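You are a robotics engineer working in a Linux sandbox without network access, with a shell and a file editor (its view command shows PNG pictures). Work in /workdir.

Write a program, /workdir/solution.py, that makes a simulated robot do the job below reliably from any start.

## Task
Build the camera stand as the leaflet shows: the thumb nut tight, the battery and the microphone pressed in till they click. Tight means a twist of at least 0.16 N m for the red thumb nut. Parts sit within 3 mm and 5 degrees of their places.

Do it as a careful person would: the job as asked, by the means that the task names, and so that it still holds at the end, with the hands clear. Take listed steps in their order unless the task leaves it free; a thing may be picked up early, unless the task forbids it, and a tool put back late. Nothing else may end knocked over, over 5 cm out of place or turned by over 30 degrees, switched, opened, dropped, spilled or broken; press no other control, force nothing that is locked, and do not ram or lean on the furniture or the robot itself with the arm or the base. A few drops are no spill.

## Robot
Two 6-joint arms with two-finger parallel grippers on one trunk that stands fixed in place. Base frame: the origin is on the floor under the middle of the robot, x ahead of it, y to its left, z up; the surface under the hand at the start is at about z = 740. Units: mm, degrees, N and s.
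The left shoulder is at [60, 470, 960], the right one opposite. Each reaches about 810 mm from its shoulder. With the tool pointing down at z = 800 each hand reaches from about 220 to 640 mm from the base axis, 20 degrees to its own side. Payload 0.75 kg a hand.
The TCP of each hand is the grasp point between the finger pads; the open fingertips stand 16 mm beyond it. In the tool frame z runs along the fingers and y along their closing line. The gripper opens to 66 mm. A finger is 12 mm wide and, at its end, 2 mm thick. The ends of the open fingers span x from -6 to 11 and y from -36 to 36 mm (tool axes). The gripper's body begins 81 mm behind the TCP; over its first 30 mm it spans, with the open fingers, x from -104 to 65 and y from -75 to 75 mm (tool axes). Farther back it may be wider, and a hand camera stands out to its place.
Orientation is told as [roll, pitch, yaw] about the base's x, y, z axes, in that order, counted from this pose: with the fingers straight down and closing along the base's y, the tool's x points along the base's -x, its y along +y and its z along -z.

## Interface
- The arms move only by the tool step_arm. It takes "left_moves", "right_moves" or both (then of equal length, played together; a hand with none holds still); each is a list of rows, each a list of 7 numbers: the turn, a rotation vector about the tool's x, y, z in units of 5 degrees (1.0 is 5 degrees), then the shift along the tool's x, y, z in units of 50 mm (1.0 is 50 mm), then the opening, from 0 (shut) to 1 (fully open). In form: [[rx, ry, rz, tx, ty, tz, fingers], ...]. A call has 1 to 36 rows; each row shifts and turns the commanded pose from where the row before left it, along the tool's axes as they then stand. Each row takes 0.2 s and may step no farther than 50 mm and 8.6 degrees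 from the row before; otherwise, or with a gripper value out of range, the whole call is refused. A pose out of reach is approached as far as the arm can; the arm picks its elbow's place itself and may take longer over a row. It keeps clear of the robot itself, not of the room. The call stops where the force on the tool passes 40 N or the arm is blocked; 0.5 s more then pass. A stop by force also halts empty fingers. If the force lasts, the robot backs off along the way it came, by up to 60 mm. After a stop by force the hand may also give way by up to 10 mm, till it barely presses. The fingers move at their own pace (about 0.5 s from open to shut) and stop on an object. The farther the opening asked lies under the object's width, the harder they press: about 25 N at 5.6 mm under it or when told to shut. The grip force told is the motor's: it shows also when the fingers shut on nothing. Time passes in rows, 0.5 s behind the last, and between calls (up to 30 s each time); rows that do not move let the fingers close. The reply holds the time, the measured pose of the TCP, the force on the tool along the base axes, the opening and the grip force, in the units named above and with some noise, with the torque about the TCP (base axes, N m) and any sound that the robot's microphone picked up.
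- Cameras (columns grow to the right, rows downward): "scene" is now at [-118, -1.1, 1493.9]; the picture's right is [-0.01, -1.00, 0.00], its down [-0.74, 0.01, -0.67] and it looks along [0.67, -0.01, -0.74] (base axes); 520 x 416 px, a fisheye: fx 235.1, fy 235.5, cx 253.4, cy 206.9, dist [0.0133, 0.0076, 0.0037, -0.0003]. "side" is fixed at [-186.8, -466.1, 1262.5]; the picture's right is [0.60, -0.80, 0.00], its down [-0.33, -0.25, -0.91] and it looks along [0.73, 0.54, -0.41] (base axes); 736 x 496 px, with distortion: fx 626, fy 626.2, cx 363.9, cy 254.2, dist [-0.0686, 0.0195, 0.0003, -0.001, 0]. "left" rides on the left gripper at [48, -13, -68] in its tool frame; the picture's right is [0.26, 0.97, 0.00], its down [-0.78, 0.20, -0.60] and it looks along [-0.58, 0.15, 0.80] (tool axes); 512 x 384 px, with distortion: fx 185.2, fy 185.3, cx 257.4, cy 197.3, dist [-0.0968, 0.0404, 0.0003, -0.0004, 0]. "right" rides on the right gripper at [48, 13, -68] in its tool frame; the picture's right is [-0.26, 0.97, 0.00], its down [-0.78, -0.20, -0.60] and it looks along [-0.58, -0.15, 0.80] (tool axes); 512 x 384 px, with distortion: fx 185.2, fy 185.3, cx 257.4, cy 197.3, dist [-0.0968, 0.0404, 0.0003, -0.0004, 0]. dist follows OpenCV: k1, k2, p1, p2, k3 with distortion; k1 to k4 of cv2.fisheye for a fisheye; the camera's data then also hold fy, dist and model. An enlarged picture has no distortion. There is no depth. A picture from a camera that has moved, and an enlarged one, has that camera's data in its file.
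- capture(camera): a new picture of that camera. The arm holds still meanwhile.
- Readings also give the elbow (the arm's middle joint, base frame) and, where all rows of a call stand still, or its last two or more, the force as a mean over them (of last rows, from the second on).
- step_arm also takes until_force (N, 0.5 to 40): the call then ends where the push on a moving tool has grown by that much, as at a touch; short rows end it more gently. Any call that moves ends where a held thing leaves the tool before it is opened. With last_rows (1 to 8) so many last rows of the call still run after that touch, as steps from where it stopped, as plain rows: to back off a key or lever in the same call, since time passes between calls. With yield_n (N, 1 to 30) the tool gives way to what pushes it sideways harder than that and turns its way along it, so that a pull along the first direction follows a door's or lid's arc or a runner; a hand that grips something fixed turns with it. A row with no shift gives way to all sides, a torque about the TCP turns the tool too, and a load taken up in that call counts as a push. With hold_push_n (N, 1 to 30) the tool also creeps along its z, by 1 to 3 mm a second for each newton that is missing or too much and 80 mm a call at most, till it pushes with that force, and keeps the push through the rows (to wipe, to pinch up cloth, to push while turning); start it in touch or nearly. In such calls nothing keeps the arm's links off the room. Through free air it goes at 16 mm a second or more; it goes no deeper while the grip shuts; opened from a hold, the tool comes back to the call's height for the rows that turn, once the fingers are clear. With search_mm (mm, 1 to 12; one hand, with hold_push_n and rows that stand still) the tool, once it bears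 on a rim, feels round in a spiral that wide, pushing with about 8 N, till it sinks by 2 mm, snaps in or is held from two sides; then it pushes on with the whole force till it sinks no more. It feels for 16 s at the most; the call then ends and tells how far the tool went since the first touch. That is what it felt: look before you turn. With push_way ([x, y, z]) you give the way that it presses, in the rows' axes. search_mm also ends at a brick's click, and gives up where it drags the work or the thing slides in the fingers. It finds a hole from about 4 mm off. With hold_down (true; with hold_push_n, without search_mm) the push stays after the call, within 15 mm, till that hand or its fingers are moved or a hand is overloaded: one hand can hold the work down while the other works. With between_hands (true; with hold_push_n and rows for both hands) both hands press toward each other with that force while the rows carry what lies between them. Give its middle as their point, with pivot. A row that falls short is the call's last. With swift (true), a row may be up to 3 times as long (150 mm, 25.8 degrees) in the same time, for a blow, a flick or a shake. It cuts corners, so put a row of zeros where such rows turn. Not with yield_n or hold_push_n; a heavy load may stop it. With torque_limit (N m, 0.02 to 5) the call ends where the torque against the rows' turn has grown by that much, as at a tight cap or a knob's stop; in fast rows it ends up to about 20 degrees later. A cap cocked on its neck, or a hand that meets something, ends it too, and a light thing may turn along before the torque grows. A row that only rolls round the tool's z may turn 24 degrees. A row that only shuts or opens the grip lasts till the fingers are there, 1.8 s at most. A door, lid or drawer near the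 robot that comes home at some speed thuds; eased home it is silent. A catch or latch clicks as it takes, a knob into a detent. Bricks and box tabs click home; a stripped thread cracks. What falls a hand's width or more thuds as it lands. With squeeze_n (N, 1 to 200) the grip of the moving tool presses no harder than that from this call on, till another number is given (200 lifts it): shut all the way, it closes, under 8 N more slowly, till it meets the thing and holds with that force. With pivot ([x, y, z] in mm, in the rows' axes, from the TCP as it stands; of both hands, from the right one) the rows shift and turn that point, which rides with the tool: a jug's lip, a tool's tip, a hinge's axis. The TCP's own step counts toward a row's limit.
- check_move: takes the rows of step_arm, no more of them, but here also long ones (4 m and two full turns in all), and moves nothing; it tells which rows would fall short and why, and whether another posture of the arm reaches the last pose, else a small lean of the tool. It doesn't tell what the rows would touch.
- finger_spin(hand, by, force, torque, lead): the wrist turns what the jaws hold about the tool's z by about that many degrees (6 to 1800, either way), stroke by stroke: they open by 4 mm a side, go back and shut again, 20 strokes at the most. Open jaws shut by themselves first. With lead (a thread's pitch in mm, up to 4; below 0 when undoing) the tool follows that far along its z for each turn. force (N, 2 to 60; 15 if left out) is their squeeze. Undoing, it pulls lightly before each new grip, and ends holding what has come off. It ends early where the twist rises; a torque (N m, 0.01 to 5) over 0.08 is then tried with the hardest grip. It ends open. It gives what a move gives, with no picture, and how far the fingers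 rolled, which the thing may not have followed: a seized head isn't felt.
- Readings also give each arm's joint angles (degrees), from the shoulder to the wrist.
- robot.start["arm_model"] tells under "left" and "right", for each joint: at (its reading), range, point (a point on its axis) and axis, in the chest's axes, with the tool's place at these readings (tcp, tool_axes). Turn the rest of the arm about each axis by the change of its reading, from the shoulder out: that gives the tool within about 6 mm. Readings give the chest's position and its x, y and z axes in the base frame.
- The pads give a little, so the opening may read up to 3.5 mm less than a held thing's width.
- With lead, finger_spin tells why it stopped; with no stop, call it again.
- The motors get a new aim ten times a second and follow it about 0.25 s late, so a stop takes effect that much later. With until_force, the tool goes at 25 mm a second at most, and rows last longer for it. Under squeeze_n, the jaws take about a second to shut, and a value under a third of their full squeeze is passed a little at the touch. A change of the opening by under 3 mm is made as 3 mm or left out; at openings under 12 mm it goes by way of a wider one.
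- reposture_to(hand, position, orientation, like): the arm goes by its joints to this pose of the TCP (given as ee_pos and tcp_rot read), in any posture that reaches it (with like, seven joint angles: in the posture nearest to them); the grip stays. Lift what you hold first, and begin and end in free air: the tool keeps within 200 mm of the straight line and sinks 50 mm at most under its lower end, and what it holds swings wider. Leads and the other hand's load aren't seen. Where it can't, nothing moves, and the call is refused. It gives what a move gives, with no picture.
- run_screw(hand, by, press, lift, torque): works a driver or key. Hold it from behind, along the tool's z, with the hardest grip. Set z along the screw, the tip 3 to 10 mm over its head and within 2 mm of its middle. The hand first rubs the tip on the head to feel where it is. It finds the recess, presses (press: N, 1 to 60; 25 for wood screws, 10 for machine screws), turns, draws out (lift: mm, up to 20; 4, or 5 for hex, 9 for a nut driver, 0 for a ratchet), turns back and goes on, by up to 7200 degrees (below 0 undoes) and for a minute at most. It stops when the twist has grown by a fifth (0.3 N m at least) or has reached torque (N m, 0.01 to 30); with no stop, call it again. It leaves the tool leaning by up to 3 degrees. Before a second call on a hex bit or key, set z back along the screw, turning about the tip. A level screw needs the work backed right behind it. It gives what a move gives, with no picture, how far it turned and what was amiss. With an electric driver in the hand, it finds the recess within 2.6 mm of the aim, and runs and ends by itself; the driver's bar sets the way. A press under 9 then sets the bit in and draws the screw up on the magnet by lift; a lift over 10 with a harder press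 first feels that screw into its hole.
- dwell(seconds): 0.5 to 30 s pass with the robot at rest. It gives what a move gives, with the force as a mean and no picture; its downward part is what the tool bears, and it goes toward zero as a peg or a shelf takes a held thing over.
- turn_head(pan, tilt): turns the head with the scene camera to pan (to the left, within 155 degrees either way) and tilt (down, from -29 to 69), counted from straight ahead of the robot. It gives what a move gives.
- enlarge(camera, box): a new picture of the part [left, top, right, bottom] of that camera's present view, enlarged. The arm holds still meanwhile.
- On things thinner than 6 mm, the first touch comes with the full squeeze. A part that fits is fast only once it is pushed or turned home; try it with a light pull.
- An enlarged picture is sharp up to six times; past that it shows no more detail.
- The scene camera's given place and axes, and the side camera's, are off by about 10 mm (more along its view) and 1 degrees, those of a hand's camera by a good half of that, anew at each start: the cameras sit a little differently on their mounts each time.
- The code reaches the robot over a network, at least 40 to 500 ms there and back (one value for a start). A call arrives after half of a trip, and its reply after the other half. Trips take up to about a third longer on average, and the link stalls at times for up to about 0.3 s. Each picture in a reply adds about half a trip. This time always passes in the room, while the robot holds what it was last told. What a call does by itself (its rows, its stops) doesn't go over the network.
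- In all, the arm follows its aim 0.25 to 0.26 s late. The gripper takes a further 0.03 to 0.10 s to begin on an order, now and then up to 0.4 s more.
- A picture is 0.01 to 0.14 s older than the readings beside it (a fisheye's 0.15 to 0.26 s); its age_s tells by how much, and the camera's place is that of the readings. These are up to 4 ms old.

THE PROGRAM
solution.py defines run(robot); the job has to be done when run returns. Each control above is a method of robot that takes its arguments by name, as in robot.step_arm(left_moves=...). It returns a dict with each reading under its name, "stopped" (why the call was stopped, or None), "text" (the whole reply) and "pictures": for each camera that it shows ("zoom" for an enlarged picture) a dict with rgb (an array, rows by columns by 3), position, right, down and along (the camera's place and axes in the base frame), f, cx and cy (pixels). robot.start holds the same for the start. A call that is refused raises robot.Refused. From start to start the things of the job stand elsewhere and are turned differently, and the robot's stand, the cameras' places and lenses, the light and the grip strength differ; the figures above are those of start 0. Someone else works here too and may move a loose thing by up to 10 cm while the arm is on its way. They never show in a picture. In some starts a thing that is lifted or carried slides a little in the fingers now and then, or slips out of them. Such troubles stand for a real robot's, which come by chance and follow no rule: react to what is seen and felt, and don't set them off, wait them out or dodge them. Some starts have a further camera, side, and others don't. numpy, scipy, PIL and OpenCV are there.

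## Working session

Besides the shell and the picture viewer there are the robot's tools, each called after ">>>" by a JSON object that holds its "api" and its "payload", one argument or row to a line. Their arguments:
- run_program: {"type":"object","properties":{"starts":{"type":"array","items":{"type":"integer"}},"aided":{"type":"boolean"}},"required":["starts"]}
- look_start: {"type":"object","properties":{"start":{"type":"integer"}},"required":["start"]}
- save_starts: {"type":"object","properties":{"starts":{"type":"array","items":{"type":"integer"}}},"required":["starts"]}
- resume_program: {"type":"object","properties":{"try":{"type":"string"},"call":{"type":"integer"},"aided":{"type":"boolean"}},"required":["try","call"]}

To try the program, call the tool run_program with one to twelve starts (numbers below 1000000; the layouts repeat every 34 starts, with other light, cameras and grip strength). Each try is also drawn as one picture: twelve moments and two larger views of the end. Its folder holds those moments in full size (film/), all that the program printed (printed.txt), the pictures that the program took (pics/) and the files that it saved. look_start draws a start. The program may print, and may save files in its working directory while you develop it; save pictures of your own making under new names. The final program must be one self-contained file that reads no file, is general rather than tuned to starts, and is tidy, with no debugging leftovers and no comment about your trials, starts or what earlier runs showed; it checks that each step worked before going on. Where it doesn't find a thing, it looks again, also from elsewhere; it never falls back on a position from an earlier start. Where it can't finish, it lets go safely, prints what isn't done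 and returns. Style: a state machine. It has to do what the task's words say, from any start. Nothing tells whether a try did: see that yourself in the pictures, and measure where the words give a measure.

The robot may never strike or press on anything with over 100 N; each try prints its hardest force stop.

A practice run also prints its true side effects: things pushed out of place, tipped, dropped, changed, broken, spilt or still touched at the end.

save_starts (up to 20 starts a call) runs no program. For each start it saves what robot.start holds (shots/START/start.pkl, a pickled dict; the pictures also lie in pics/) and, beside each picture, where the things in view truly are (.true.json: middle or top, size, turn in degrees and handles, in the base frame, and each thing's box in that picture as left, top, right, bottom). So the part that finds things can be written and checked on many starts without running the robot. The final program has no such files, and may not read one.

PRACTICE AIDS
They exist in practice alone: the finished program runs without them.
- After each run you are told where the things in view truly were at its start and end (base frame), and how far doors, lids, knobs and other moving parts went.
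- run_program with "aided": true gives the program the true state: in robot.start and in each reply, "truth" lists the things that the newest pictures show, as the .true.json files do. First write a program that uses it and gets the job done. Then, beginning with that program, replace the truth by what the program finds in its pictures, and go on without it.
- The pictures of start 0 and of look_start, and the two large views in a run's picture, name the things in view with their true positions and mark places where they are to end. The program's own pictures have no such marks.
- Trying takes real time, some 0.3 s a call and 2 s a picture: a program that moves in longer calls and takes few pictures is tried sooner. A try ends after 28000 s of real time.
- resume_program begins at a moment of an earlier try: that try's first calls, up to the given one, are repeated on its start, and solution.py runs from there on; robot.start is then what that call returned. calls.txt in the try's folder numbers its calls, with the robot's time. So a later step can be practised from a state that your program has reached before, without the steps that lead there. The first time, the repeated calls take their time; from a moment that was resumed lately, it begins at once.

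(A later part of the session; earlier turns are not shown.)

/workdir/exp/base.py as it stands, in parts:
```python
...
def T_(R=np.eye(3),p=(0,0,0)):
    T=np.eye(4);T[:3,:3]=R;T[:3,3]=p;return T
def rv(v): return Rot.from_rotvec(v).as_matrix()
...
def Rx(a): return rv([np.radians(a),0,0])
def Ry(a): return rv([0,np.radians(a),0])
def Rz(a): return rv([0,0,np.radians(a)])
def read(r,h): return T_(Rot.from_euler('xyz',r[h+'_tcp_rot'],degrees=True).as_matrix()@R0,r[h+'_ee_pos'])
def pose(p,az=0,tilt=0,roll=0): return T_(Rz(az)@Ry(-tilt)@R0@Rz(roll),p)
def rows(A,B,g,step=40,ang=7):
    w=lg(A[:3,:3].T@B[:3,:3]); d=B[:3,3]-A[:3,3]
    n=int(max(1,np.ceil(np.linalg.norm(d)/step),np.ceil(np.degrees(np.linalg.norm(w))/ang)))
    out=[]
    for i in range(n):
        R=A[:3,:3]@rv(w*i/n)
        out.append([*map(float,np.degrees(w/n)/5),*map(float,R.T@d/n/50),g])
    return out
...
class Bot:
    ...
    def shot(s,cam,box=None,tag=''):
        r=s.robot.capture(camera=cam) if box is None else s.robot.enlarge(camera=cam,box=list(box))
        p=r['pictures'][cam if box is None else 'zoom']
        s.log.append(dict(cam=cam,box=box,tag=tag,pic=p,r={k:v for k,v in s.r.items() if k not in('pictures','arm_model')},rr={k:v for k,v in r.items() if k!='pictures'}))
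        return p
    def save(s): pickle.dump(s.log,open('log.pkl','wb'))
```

```bash
cd /workdir
cat >> exp/base.py <<'E'
SIDE={'left':-1.,'right':1.}
C_=np.array([[0,0,1.],[0,1,0],[-1,0,0]])
def shoulder(h): return np.array([60,-470*SIDE[h],960.])
def fk(h,q):
    s=SIDE[h]; q1,q2,q4,q5,q6,q7=q
    A=Rz(s*q1); p=shoulder(h)+A@Ry(q2-78.77)@[305.85,0,0]
    F=A@Ry(q2+q4-90); p=p+F@[300,0,0]
    R=F@Rx(s*q5)@Ry(q6)@Rx(s*q7)@C_
    return T_(R,p+199.72*R[:,2])
def ik(h,T):
    s=SIDE[h]; W=T[:3,3]-199.72*T[:3,2]-shoulder(h)
    ph=np.arctan2(W[1],W[0]); r=np.hypot(W[0],W[1]); D2=r*r+W[2]**2
    c=(D2-305.85**2-300**2)/(2*305.85*300)
    if abs(c)>1: return None
    be=np.arccos(c); e1=np.arctan2(W[2],r)+np.arctan2(300*np.sin(be),305.85+300*c)
    F=rv([0,0,ph])@rv([0,be-e1,0]); M=F.T@T[:3,:3]@C_.T
    b=np.arccos(np.clip(M[0,0],-1,1)); a=np.arctan2(M[1,0],-M[2,0]); cc=np.arctan2(M[0,1],M[0,2])
    return np.array([s*np.degrees(ph),78.77-np.degrees(e1),np.degrees(be)+11.23,s*np.degrees(a),np.degrees(b),s*np.degrees(cc)])
def qread(r,h): return np.delete(np.array(r[h+'_joint angles']),2)
def camT(h):
    s=SIDE[h]; al=np.array([-0.578,-0.153*s,0.801]); ri=np.array([-0.256*s,0.967,0]); al/=np.linalg.norm(al); ri-=al*(ri@al); ri/=np.linalg.norm(ri)
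    return T_(np.c_[ri,np.cross(al,ri),al],[48,13*s,-68])
def lookpose(h,P,d,az,tilt,roll,up=10):
    T=pose([0,0,0],az,tilt,roll); Tc=T@camT(h)
    ray=Tc[:3,:3]@[0,-np.sin(np.radians(up)),np.cos(np.radians(up))]
    T[:3,3]=np.array(P)-d*ray-Tc[:3,3]; return T
def okq(q): return q is not None and q[2]>25 and q[2]<165 and 20<q[4]<120 and abs(q[3])<100 and abs(q[5])<165 and -90<q[1]<65
def goq(b,h,T,g=None):
    q0=ik(h,b.cmd[h]); q1=ik(h,T); n=int(np.abs(q1-q0).max()/3)+1; rr=[]
    if g is not None: b.g[h]=g
    A=b.cmd[h]
    for i in range(1,n+1):
        B=fk(h,q0+(q1-q0)*i/n); rr+=rows(A,B,b.g[h],48,8); A=B
    for i in range(0,len(rr),36): b.r=b.robot.step_arm(**{h+'_moves':rr[i:i+36]})
    b.cmd[h]=T
    if b.r['stopped']: print('STOP',b.r['stopped'])
    b.r=b.robot.dwell(seconds=1)
def boxat(h,P,Tt,half):
    c=np.linalg.inv(Tt@camT(h))@[*P,1]; u=257+185*c[0]/c[2]; v=197+185*c[1]/c[2]
    return [int(max(0,u-half)),int(max(0,v-half*.75)),int(min(512,u+half)),int(min(384,v+half*.75))]
E
cat > exp/e2.py <<'E'
def run(robot):
    b=Bot(robot); rng=np.random.default_rng(1)
    goq(b,'right',pose([300,-450,1030]))
    def view(h,P,d,az,tilt,roll,size,tag,safe=1000):
        T=lookpose(h,P,d,az,tilt,roll); q=ik(h,T)
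        if not okq(q) or T[2,3]<800: print('skip',tag,az,tilt,roll,q,T[:3,3]); return
        goq(b,h,T); b.shot(h,None,tag)
        if size: b.shot(h,boxat(h,P,T,185*size/d),tag)
    h='left'
    n=0
    while n<14:
        az=rng.uniform(-70,0); tilt=rng.uniform(-10,55); roll=rng.uniform(-150,150); d=rng.uniform(200,300)
        T=lookpose(h,[518,0,760],d,az,tilt,roll)
        if okq(ik(h,T)) and T[2,3]>860 and T[0,3]<580: view(h,[518,0,760],d,az,tilt,roll,0,'cal'); n+=1
    goq(b,h,pose([430,150,900],-30,10))
    view(h,[518,85,775],170,-30,0,0,80,'socket'); view(h,[518,85,775],170,-40,25,100,80,'socket');view(h,[518,85,775],170,-40,10,-100,80,'socket')
    view(h,[518,-45,760],200,-45,35,-130,90,'grid')
    goq(b,h,pose([430,200,900],-30,10))
    view(h,[585,245,765],190,-20,5,0,100,'cradle'); view(h,[585,245,765],190,-20,30,-150,100,'cradle'); view(h,[585,245,765],190,-20,10,-90,100,'cradle')
    view(h,[440,245,765],170,-20,-20,0,75,'hub');view(h,[440,245,765],170,-20,20,-90,75,'hub');view(h,[440,245,765],170,-20,0,90,75,'hub')
    view(h,[427,361,765],150,-20,-20,0,55,'battery');view(h,[427,361,765],150,-20,10,90,55,'battery')
    goq(b,h,pose([430,380,900],-10,30))
    view(h,[598,372,850],220,-10,40,0,130,'column'); view(h,[598,372,905],150,-10,30,0,45,'columntop')
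    goq(b,h,pose([300,450,1030]))
    h='right'
    view(h,[562,-237,760],220,20,-15,0,100,'ring'); view(h,[562,-237,760],190,20,20,0,100,'ring')
    view(h,[411,-259,760],140,20,-25,0,40,'cw'); view(h,[411,-259,760],160,20,20,0,40,'cw')
    view(h,[440,-180,760],170,20,0,0,60,'holder')
    view(h,[612,-89,760],170,35,30,-90,55,'mic');view(h,[612,-89,760],200,35,15,0,55,'mic')
    view(h,[703,-186,750],200,25,20,0,45,'nut')
    goq(b,h,pose([350,-150,900],50,10))
    view(h,[339,10,765],160,60,-10,0,60,'camera'); view(h,[339,10,765],220,60,35,0,60,'camera')
    goq(b,h,pose([420,-150,900],45,10))
    n=0
    while n<12:
        az=rng.uniform(20,70); tilt=rng.uniform(-10,55); roll=rng.uniform(-150,150); d=rng.uniform(200,300)
        T=lookpose(h,[518,0,760],d,az,tilt,roll)
        if okq(ik(h,T)) and T[2,3]>860 and T[0,3]<580: view(h,[518,0,760],d,az,tilt,roll,0,'cal'); n+=1
    goq(b,h,pose([420,-150,900],45,10))
    for g in (1,0.6,0.3,0):
        b.r=robot.step_arm(right_moves=[[0,0,0,0,0,0,g]]*5); b.shot(h,None,'fing')
    b.save()
E
cat exp/base.py exp/e2.py > solution.py
python3 - <<'E'
exec(open('/workdir/exp/base.py').read())
print(fk('left',[60.4,15.12,69.32,0.12,96.45,60.2]).round(3)); print(ik('right',fk('right',[50.02,5.38,83.45,20.06,91.92,49.75])), fk('right',[50.02,5.38,83.45,0.06,91.92,49.75]).round(3))
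d=pickle.load(open('/workdir/shots/0/start.pkl','rb'))
for h in('left','right'):
    m=d['arm_model'][h];T=T_(np.array(m['tool_axes']).T,np.array(m['tcp'])+d['chest position']);p=d['pictures'][h]
    print((np.linalg.inv(T)@T_(np.c_[p['right'],p['down'],p['along']],p['position'])).round(3)[:3]); print(camT(h).round(3)[:3])
E
```

```text
[[-1.000000e+00  4.000000e-03 -9.000000e-03  2.726460e+02]
 [ 4.000000e-03  1.000000e+00  1.200000e-02  9.483500e+01]
 [ 1.000000e-02  1.200000e-02 -1.000000e+00  1.063443e+03]
 [ 0.000000e+00  0.000000e+00  0.000000e+00  1.000000e+00]]
[50.02  5.38 83.45 20.06 91.92 49.75] [[-1.000000e+00 -5.000000e-03 -9.000000e-03  3.070510e+02]
 [-5.000000e-03  1.000000e+00 -9.000000e-03 -1.750420e+02]
 [ 9.000000e-03 -9.000000e-03 -1.000000e+00  1.059511e+03]
 [ 0.000000e+00  0.000000e+00  0.000000e+00  1.000000e+00]]
[[ 2.5700e-01 -7.7400e-01 -5.7800e-01  4.7048e+01]
 [ 9.6600e-01  2.0600e-01  1.5300e-01 -1.2494e+01]
 [ 1.0000e-03 -5.9800e-01  8.0100e-01 -6.8052e+01]]
[[  0.256  -0.775  -0.578  48.   ]
 [  0.967   0.205   0.153 -13.   ]
 [  0.     -0.598   0.801 -68.   ]]
[[ -0.255  -0.775  -0.579  48.207]
 [  0.967  -0.204  -0.152  13.46 ]
 [ -0.     -0.598   0.801 -67.526]]
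[[ -0.256  -0.775  -0.578  48.   ]
 [  0.967  -0.205  -0.153  13.   ]
 [ -0.     -0.598   0.801 -68.   ]]
```

>>> {"api": "run_program", "payload": {
  "starts": [0],
  "aided": true
}}

```text
start 0: the program ran to its end; ended at 544 s after 204 calls; force stops 0; side effects: none; picture: runs/005_start0/film.png
truly, at the start (base frame, mm): square column middle [598.0, 372.0, 836.0], turned -90.0 degrees; black arm middle [521.0, 245.0, 767.0], turned 0.0 degrees; steel counterweight middle [411.0, -259.0, 761.0], turned -30.0 degrees; ring light middle [562.0, -237.0, 758.0], turned -85.0 degrees; blue camera middle [339.0, 10.0, 761.0], turned 144.0 degrees; orange battery middle [427.0, 361.0, 762.0], turned -17.0 degrees; red thumb nut middle [703.0, -186.0, 747.0], turned 23.0 degrees; microphone middle [612.0, -89.0, 761.0], turned 179.0 degrees; steel foot middle [518.0, 13.0, 771.0], turned -90.0 degrees; project board middle [523.0, 10.0, 759.0], turned -90.0 degrees
truly, at the end (base frame, mm): square column middle [598.0, 372.0, 836.0], turned -90.0 degrees; black arm middle [521.0, 245.0, 767.0], turned 0.0 degrees; steel counterweight middle [411.0, -259.0, 761.0], turned -30.0 degrees; ring light middle [562.0, -237.0, 758.0], turned -85.0 degrees; blue camera middle [339.0, 10.0, 761.0], turned 144.0 degrees; orange battery middle [427.0, 361.0, 762.0], turned -17.0 degrees; red thumb nut middle [703.0, -186.0, 747.0], turned 23.0 degrees; microphone middle [612.0, -89.0, 761.0], turned 179.0 degrees; steel foot middle [518.0, 13.0, 771.0], turned -90.0 degrees; project board middle [523.0, 10.0, 759.0], turned -90.0 degrees
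skip column -10 40 0 [ 12.94825505   1.21130192 127.57169351  -9.61984986  11.41069892
  11.69247532] [478.55470291 380.54235548 917.76165292]
skip ring 20 -15 0 None [ 545.74214914 -229.79725345  896.43897965]
skip camera 60 35 0 [ 61.87046648  14.70174241 124.93005841 -11.28867771   5.48809196
  12.77062696] [271.94540794 -81.4841998  842.88527018]
```

```bash
cd /workdir; cat > tools/sheet.py <<'E'
import cv2,numpy as np
def sheet(ims,cols,fn='/tmp/a.png',scale=1.,labels=None):
    out=[]
    H=max(i.shape[0] for i in ims);W=max(i.shape[1] for i in ims)
    for k,im in enumerate(ims):
        c=np.zeros((H,W,3),np.uint8); c[:im.shape[0],:im.shape[1]]=im[...,::-1]
        if scale!=1: c=cv2.resize(c,None,fx=scale,fy=scale,interpolation=cv2.INTER_AREA if scale<1 else cv2.INTER_CUBIC)
        if labels: cv2.putText(c,str(labels[k]),(4,16),0,0.55,(0,255,255),2)
        out.append(c)
    while len(out)%cols: out.append(out[0]*0)
    cv2.imwrite(fn,np.vstack([np.hstack(out[i:i+cols]) for i in range(0,len(out),cols)]))
E
python3 - <<'E'
import pickle,sys; sys.path.insert(0,'tools')
from sheet import *
L=pickle.load(open('runs/005_start0/log.pkl','rb'))
print([(i,l['tag'],'z' if l['box'] else '') for i,l in enumerate(L)])
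z=[i for i,l in enumerate(L) if l['box']]
sheet([L[i]['pic']['rgb'] for i in z[:12]],3,labels=z[:12])
sheet([L[i]['pic']['rgb'] for i in z[12:]],3,'/tmp/b.png',labels=z[12:])
print(L[0]['rr'].keys())
E
```

```text
[(0, 'cal', ''), (1, 'cal', ''), (2, 'cal', ''), (3, 'cal', ''), (4, 'cal', ''), (5, 'cal', ''), (6, 'cal', ''), (7, 'cal', ''), (8, 'cal', ''), (9, 'cal', ''), (10, 'cal', ''), (11, 'cal', ''), (12, 'cal', ''), (13, 'cal', ''), (14, 'socket', ''), (15, 'socket', 'z'), (16, 'socket', ''), (17, 'socket', 'z'), (18, 'socket', ''), (19, 'socket', 'z'), (20, 'grid', ''), (21, 'grid', 'z'), (22, 'cradle', ''), (23, 'cradle', 'z'), (24, 'cradle', ''), (25, 'cradle', 'z'), (26, 'cradle', ''), (27, 'cradle', 'z'), (28, 'hub', ''), (29, 'hub', 'z'), (30, 'hub', ''), (31, 'hub', 'z'), (32, 'hub', ''), (33, 'hub', 'z'), (34, 'battery', ''), (35, 'battery', 'z'), (36, 'battery', ''), (37, 'battery', 'z'), (38, 'columntop', ''), (39, 'columntop', 'z'), (40, 'ring', ''), (41, 'ring', 'z'), (42, 'cw', ''), (43, 'cw', 'z'), (44, 'cw', ''), (45, 'cw', 'z'), (46, 'holder', ''), (47, 'holder', 'z'), (48, 'mic', ''), (49, 'mic', 'z'), (50, 'mic', ''), (51, 'mic', 'z'), (52, 'nut', ''), (53, 'nut', 'z'), (54, 'camera', ''), (55, 'camera', 'z'), (56, 'cal', ''), (57, 'cal', ''), (58, 'cal', ''), (59, 'cal', ''), (60, 'cal', ''), (61, 'cal', ''), (62, 'cal', ''), (63, 'cal', ''), (64, 'cal', ''), (65, 'cal', ''), (66, 'cal', ''), (67, 'cal', ''), (68, 'fing', ''), (69, 'fing', ''), (70, 'fing', ''), (71, 'fing', '')]
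dict_keys(['stopped', 'text', 'taken', 'truth'])
```

View /tmp/a.png

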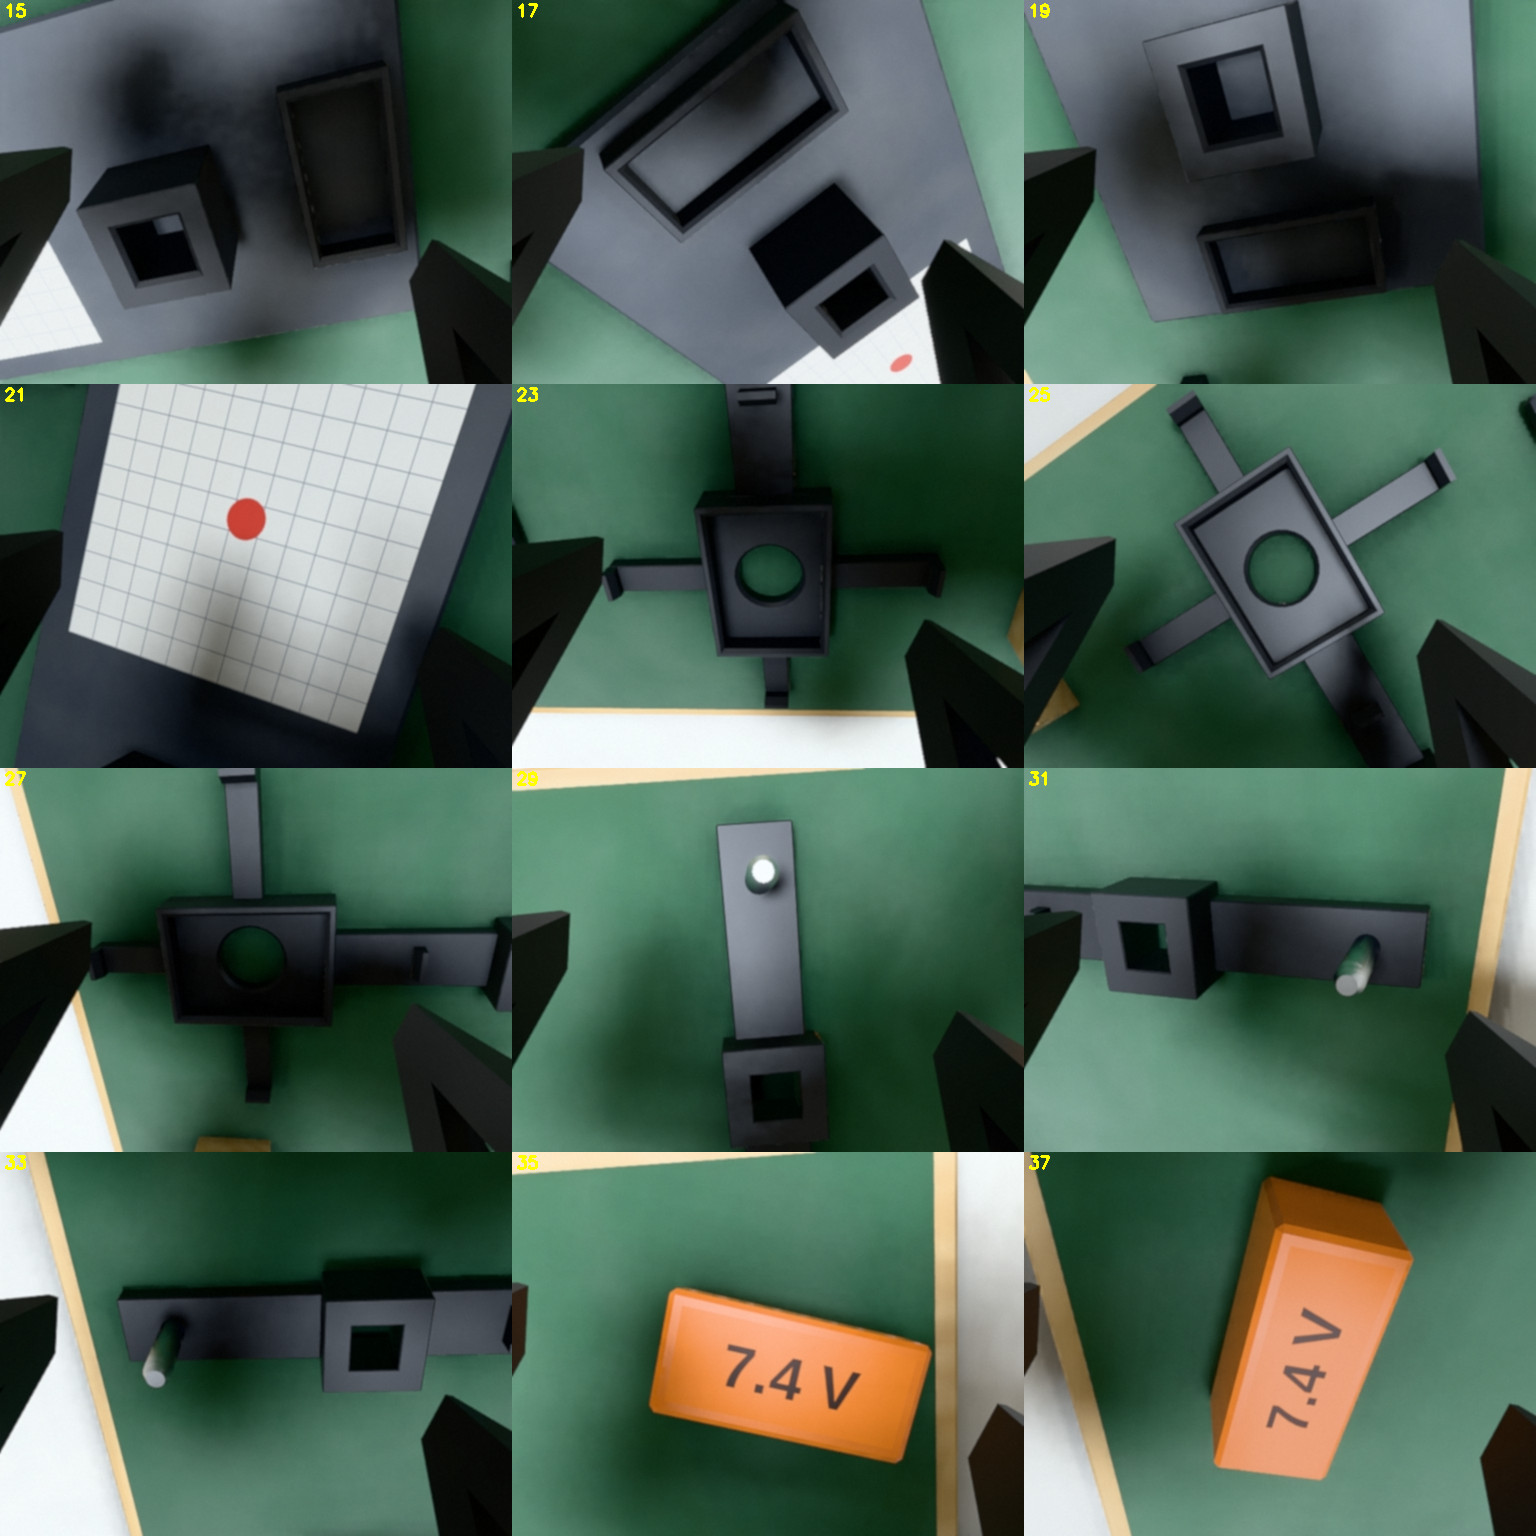

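View /tmp/b.png

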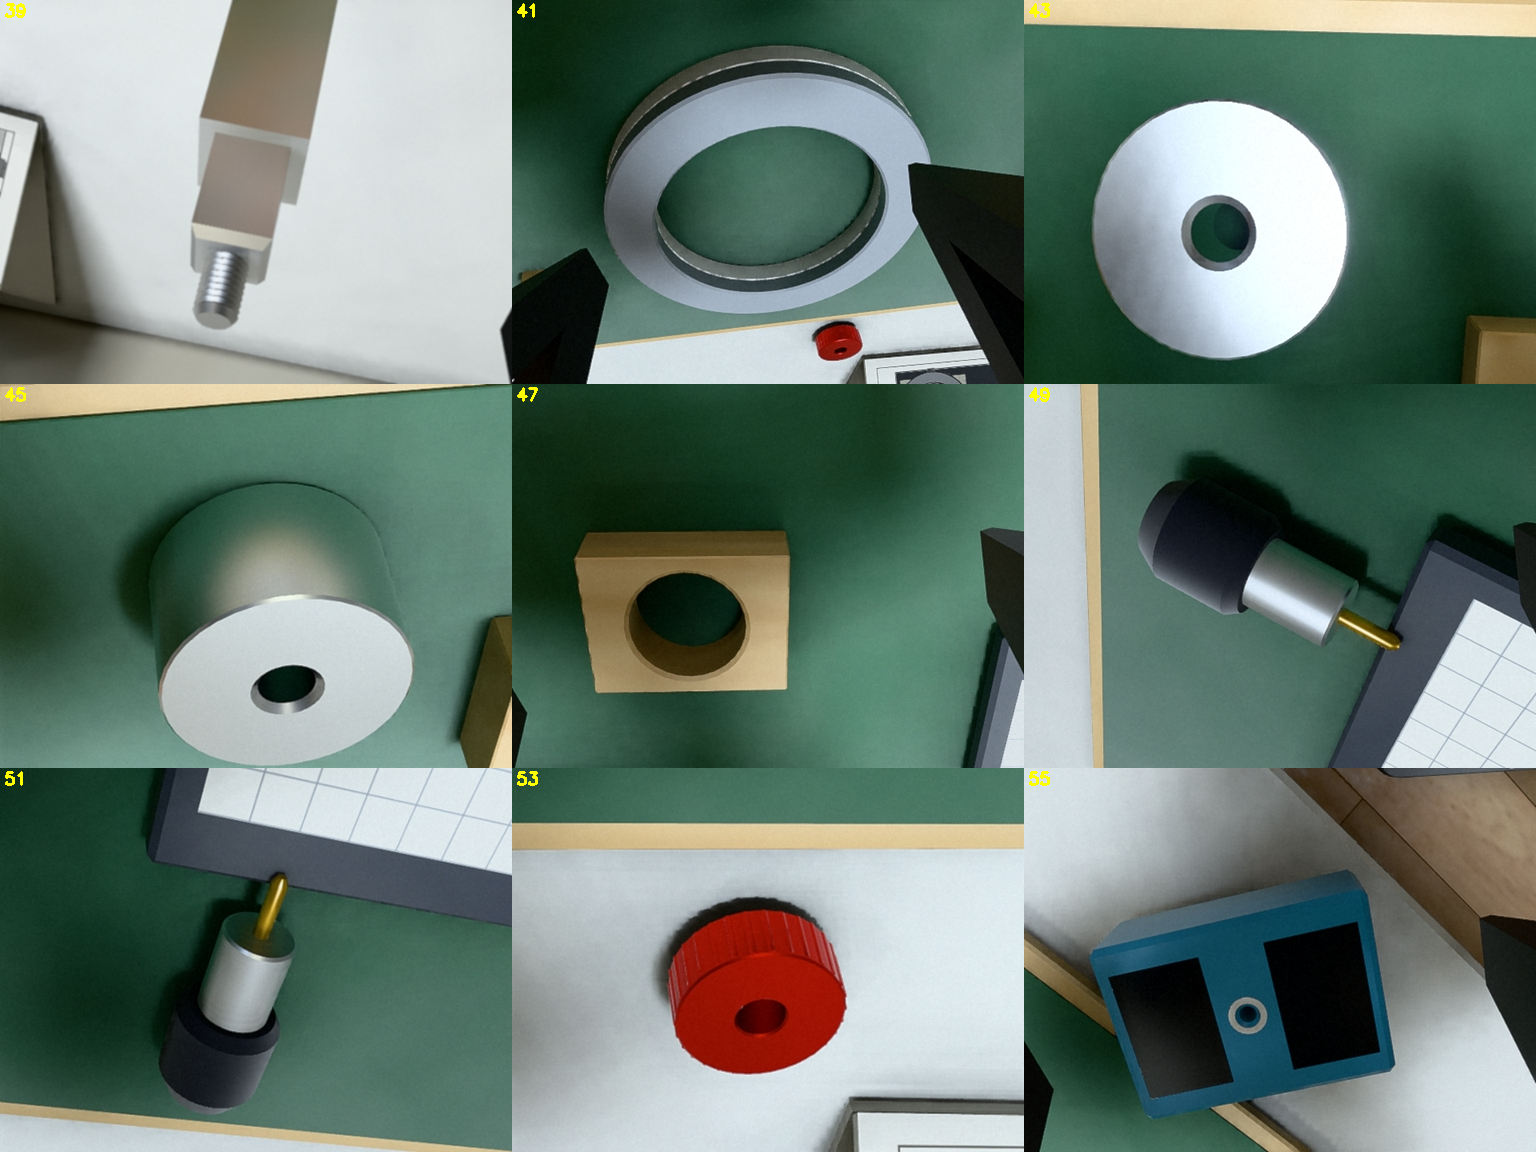

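```bash
mkdir -p /workdir/src; cd /workdir; cat > src/00_head.py <<'E'
"""Builds the camera stand of the leaflet with two arms.

The parts are known as simple meshes. They are found and followed by fitting those meshes to the
pictures; the fixed board is the reference that calibrates the cameras and the soft arms. A state
machine takes each part through look, pick, (re-lay), fit and check, in the leaflet's order.
Units: mm, degrees, N. Poses are 4 x 4 matrices.
"""
import itertools

import cv2
import numpy as np
from scipy.spatial.transform import Rotation

E
cat > src/10_geom.py <<'E'
# ---------------------------------------------------------------- geometry

UP = np.array([0.0, 0.0, 1.0])


def unit(v):
    v = np.asarray(v, float)
    return v / np.maximum(np.linalg.norm(v, axis=-1, keepdims=True), 1e-12)


def skew(v):
    return np.array([[0, -v[2], v[1]], [v[2], 0, -v[0]], [-v[1], v[0], 0.0]])


def exp_rot(w):
    """Rotation matrix of a rotation vector in degrees."""
    angle = np.radians(np.linalg.norm(w))
    K = skew(unit(w))
    return np.eye(3) + np.sin(angle) * K + (1 - np.cos(angle)) * K @ K


def log_rot(R):
    return Rotation.from_matrix(R).as_rotvec(degrees=True)


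def axis_rot(axis, degrees):
    """Rotations about x, y or z (axis 0, 1, 2); degrees may be an array."""
    a = np.radians(np.asarray(degrees, float))
    i, j = (axis + 1) % 3, (axis + 2) % 3
    R = np.zeros(a.shape + (3, 3))
    R[..., axis, axis] = 1
    R[..., i, i] = R[..., j, j] = np.cos(a)
    R[..., j, i] = np.sin(a)
    R[..., i, j] = -np.sin(a)
    return R


def rot_x(a):
    return axis_rot(0, a)


def rot_y(a):
    return axis_rot(1, a)


def rot_z(a):
    return axis_rot(2, a)


def rot_between(a, b):
    """The shortest rotation that takes direction a to direction b."""
    axis = np.cross(unit(a), unit(b))
    return exp_rot(unit(axis) * np.degrees(np.arctan2(np.linalg.norm(axis), unit(a) @ unit(b))))


def angle_between(a, b):
    return float(np.degrees(np.arccos(np.clip(unit(a) @ unit(b), -1, 1))))


def frame(R=np.eye(3), p=(0, 0, 0)):
    R, p = np.asarray(R, float), np.asarray(p, float)
    T = np.zeros(np.broadcast_shapes(R.shape[:-2], p.shape[:-1]) + (4, 4))
    T[..., :3, :3], T[..., :3, 3], T[..., 3, 3] = R, p, 1
    return T


def shift(x=0.0, y=0.0, z=0.0):
    return frame(p=(x, y, z))


def inv(T):
    R = np.swapaxes(T[..., :3, :3], -1, -2)
    return frame(R, -(R @ T[..., :3, 3:])[..., 0])


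def apply(T, points):
    return np.asarray(points, float) @ T[:3, :3].T + T[:3, 3]


def twist(x, centre):
    """The motion that shifts by x[:3] and turns by x[3:] about centre."""
    R = exp_rot(x[3:])
    return frame(R, centre + x[:3] - R @ centre)


def twist_between(A, B, centre):
    """The twist about centre that takes pose A to pose B."""
    D = B @ inv(A)
    return np.r_[apply(D, centre) - centre, log_rot(D[:3, :3])]


def gap(A, B):
    """Distance and angle between two poses."""
    x = twist_between(A, B, A[:3, 3])
    return float(np.linalg.norm(x[:3])), float(np.linalg.norm(x[3:]))


def blend(A, B, t):
    return twist(t * twist_between(A, B, A[:3, 3]), A[:3, 3]) @ A


def spread(mm, degrees):
    """Covariance of a twist with these standard deviations."""
    return np.diag(np.r_[np.broadcast_to(mm, 3), np.broadcast_to(degrees, 3)].astype(float) ** 2)


E
cat > src/20_mesh.py <<'E'
# ---------------------------------------------------------------- meshes

def rect(half_x, half_y, z, x=0.0, y=0.0):
    return np.array([[x + i * half_x, y + j * half_y, z] for i, j in ((1, 1), (-1, 1), (-1, -1), (1, -1))], float)


def circle(radius, z, x=0.0, y=0.0, n=32):
    a = np.arange(n) * 2 * np.pi / n
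    return np.c_[x + radius * np.cos(a), y + radius * np.sin(a), np.full(n, float(z))]


class Mesh:
    """Quads with a colour each, and the edges between them."""

    def __init__(self):
        self.quads, self.normals, self.colours = np.zeros((0, 4, 3)), np.zeros((0, 3)), np.zeros(0, int)
        self.ends, self.sides, self.sharp = np.zeros((0, 2, 3)), np.zeros((0, 2), int), np.zeros(0, bool)

    def loft(self, colour, *rings, hollow=False, edges=True):
        """Adds a solid through these outlines: up its outside, and down the inside if it is hollow."""
        rings = list(rings)
        if hollow:
            rings.append(rings[0])
        else:
            rings = [rings[0] * 0 + rings[0].mean(0)] + rings + [rings[-1] * 0 + rings[-1].mean(0)]
        R = np.array(rings)
        S = np.roll(R, -1, 1)
        quads = np.stack([R[:-1], S[:-1], S[1:], R[1:]], 2)
        normals = unit(np.cross(quads[:, :, 2] - quads[:, :, 0], quads[:, :, 3] - quads[:, :, 1]))
        index = len(self.quads) + np.arange(quads[..., 0, 0].size).reshape(quads.shape[:2])
        self.quads = np.concatenate([self.quads, quads.reshape(-1, 4, 3)])
        self.normals = np.concatenate([self.normals, normals.reshape(-1, 3)])
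        self.colours = np.r_[self.colours, np.full(index.size, colour)]
        if edges:
            ends = np.concatenate([quads[:, :, [0, 1]], quads[:, :, [0, 3]]]).reshape(-1, 2, 3)
            beside = np.concatenate([np.roll(index, 1, 0), np.roll(index, 1, 1)])
            sides = np.c_[np.tile(index.ravel(), 2), beside.ravel()]
            bend = np.sum(self.normals[sides[:, 0]] * self.normals[sides[:, 1]], 1)
            keep = (np.linalg.norm(ends[:, 1] - ends[:, 0], axis=1) > 1e-6) & (bend < 0.99999)
            self.ends = np.concatenate([self.ends, ends[keep]])
            self.sides = np.concatenate([self.sides, sides[keep]])
            self.sharp = np.r_[self.sharp, bend[keep] < 0.94]
        return self

    def box(self, colour, x0, x1, y0, y1, z0, z1, **options):
        half, middle = (abs(x1 - x0) / 2, abs(y1 - y0) / 2), ((x0 + x1) / 2, (y0 + y1) / 2)
        return self.loft(colour, rect(*half, z0, *middle), rect(*half, z1, *middle), **options)

    def lathe(self, colour, *profile, x=0.0, y=0.0, n=32, **options):
        return self.loft(colour, *[circle(r, z, x, y, n) for r, z in profile], **options)

    def stack(self, colour, *profile, x=0.0, y=0.0, **options):
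        return self.loft(colour, *[rect(a, b, z, x, y) for a, b, z in profile], **options)

    def decal(self, colour, outline):
        """Adds a flat print; its outline is an edge wherever it faces the camera."""
        first = len(self.quads)
        following = np.roll(outline, -1, 0)
        middle = outline * 0 + outline.mean(0)
        self.quads = np.concatenate([self.quads, np.stack([outline, following, middle, middle], 1)])
        self.normals = np.concatenate([self.normals, unit(np.cross(outline - middle, following - middle))])
        self.colours = np.r_[self.colours, np.full(len(outline), colour)]
        self.ends = np.concatenate([self.ends, np.stack([outline, following], 1)])
        self.sides = np.concatenate([self.sides, np.repeat(first + np.arange(len(outline)), 2).reshape(-1, 2)])
        self.sharp = np.r_[self.sharp, np.ones(len(outline), bool)]
        return self

    def surface(self, spacing):
        """Points spread over the surface, and the quad that each lies on."""
        q = self.quads
        area = np.linalg.norm(np.cross(q[:, 2] - q[:, 0], q[:, 3] - q[:, 1]), axis=1) / 2
        count = int(area.sum() / spacing ** 2) + 1
        k = np.arange(count) + 0.5
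        which = np.searchsorted(np.cumsum(area), k * area.sum() / count)
        q = q[which]
        w0, w1 = np.linalg.norm(q[:, 1] - q[:, 0], axis=1), np.linalg.norm(q[:, 2] - q[:, 3], axis=1)
        u, t = (k * 0.7548777 % 1)[:, None], k * 0.5698403 % 1
        v = (t * (w0 + w1) / (w0 + np.sqrt(w0 ** 2 + t * (w1 ** 2 - w0 ** 2)) + 1e-9))[:, None]
        return (q[:, 0] * (1 - u) + q[:, 1] * u) * (1 - v) + (q[:, 3] * (1 - u) + q[:, 2] * u) * v, which


def cast(rays, solids):
    """Depth (in ray lengths) at which rays from the origin first meet the (mesh, pose) pairs,
    with the number of that pair and of its quad."""
    rays = np.asarray(rays, np.float32)
    depth = np.full(len(rays), np.inf, np.float32)
    owner, face = np.full(len(rays), -1), np.zeros(len(rays), int)
    for number, (mesh, T) in enumerate(solids):
        quads, normals = apply(T, mesh.quads), mesh.normals @ T[:3, :3].T
        offset = np.sum(quads[:, 0] * normals, 1)
        front = np.flatnonzero(offset < -1e-6)
        if not len(front):
            continue
        middle = (quads.max((0, 1)) + quads.min((0, 1))) / 2
        radius = np.linalg.norm(quads - middle, axis=2).max()
        near = np.flatnonzero(np.linalg.norm(np.cross(unit(rays), middle), axis=1) < radius)
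        quads = quads[front]
        walls = np.cross(np.roll(quads, -1, 1), quads).astype(np.float32)
        inside = np.ones((len(near), len(front)), bool)
        for k in range(4):
            inside &= rays[near] @ walls[:, k].T >= -1e-4
        i, j = np.nonzero(inside)
        i, j = near[i], front[j]
        d = offset[j] / np.minimum(np.sum(rays[i] * normals[j], 1), -1e-9)
        order = np.argsort(-d)
        order = order[d[order] < depth[i[order]]]
        depth[i[order]], owner[i[order]], face[i[order]] = d[order], number, j[order]
    return depth, owner, face


E
python3 - <<'E'
import pickle,sys; sys.path.insert(0,'/workdir/tools')
from sheet import *
L=pickle.load(open('/workdir/runs/005_start0/log.pkl','rb'))
z=[2,7,14,68,69,71]
sheet([(255*(L[i]['pic']['rgb']/255.)**0.6).astype(np.uint8) for i in z],3,labels=z)
print([L[i]['r']['right_width'] for i in range(68,72)])
E
```

```text
[66.0, 40.0, 19.9, 0.0]
```

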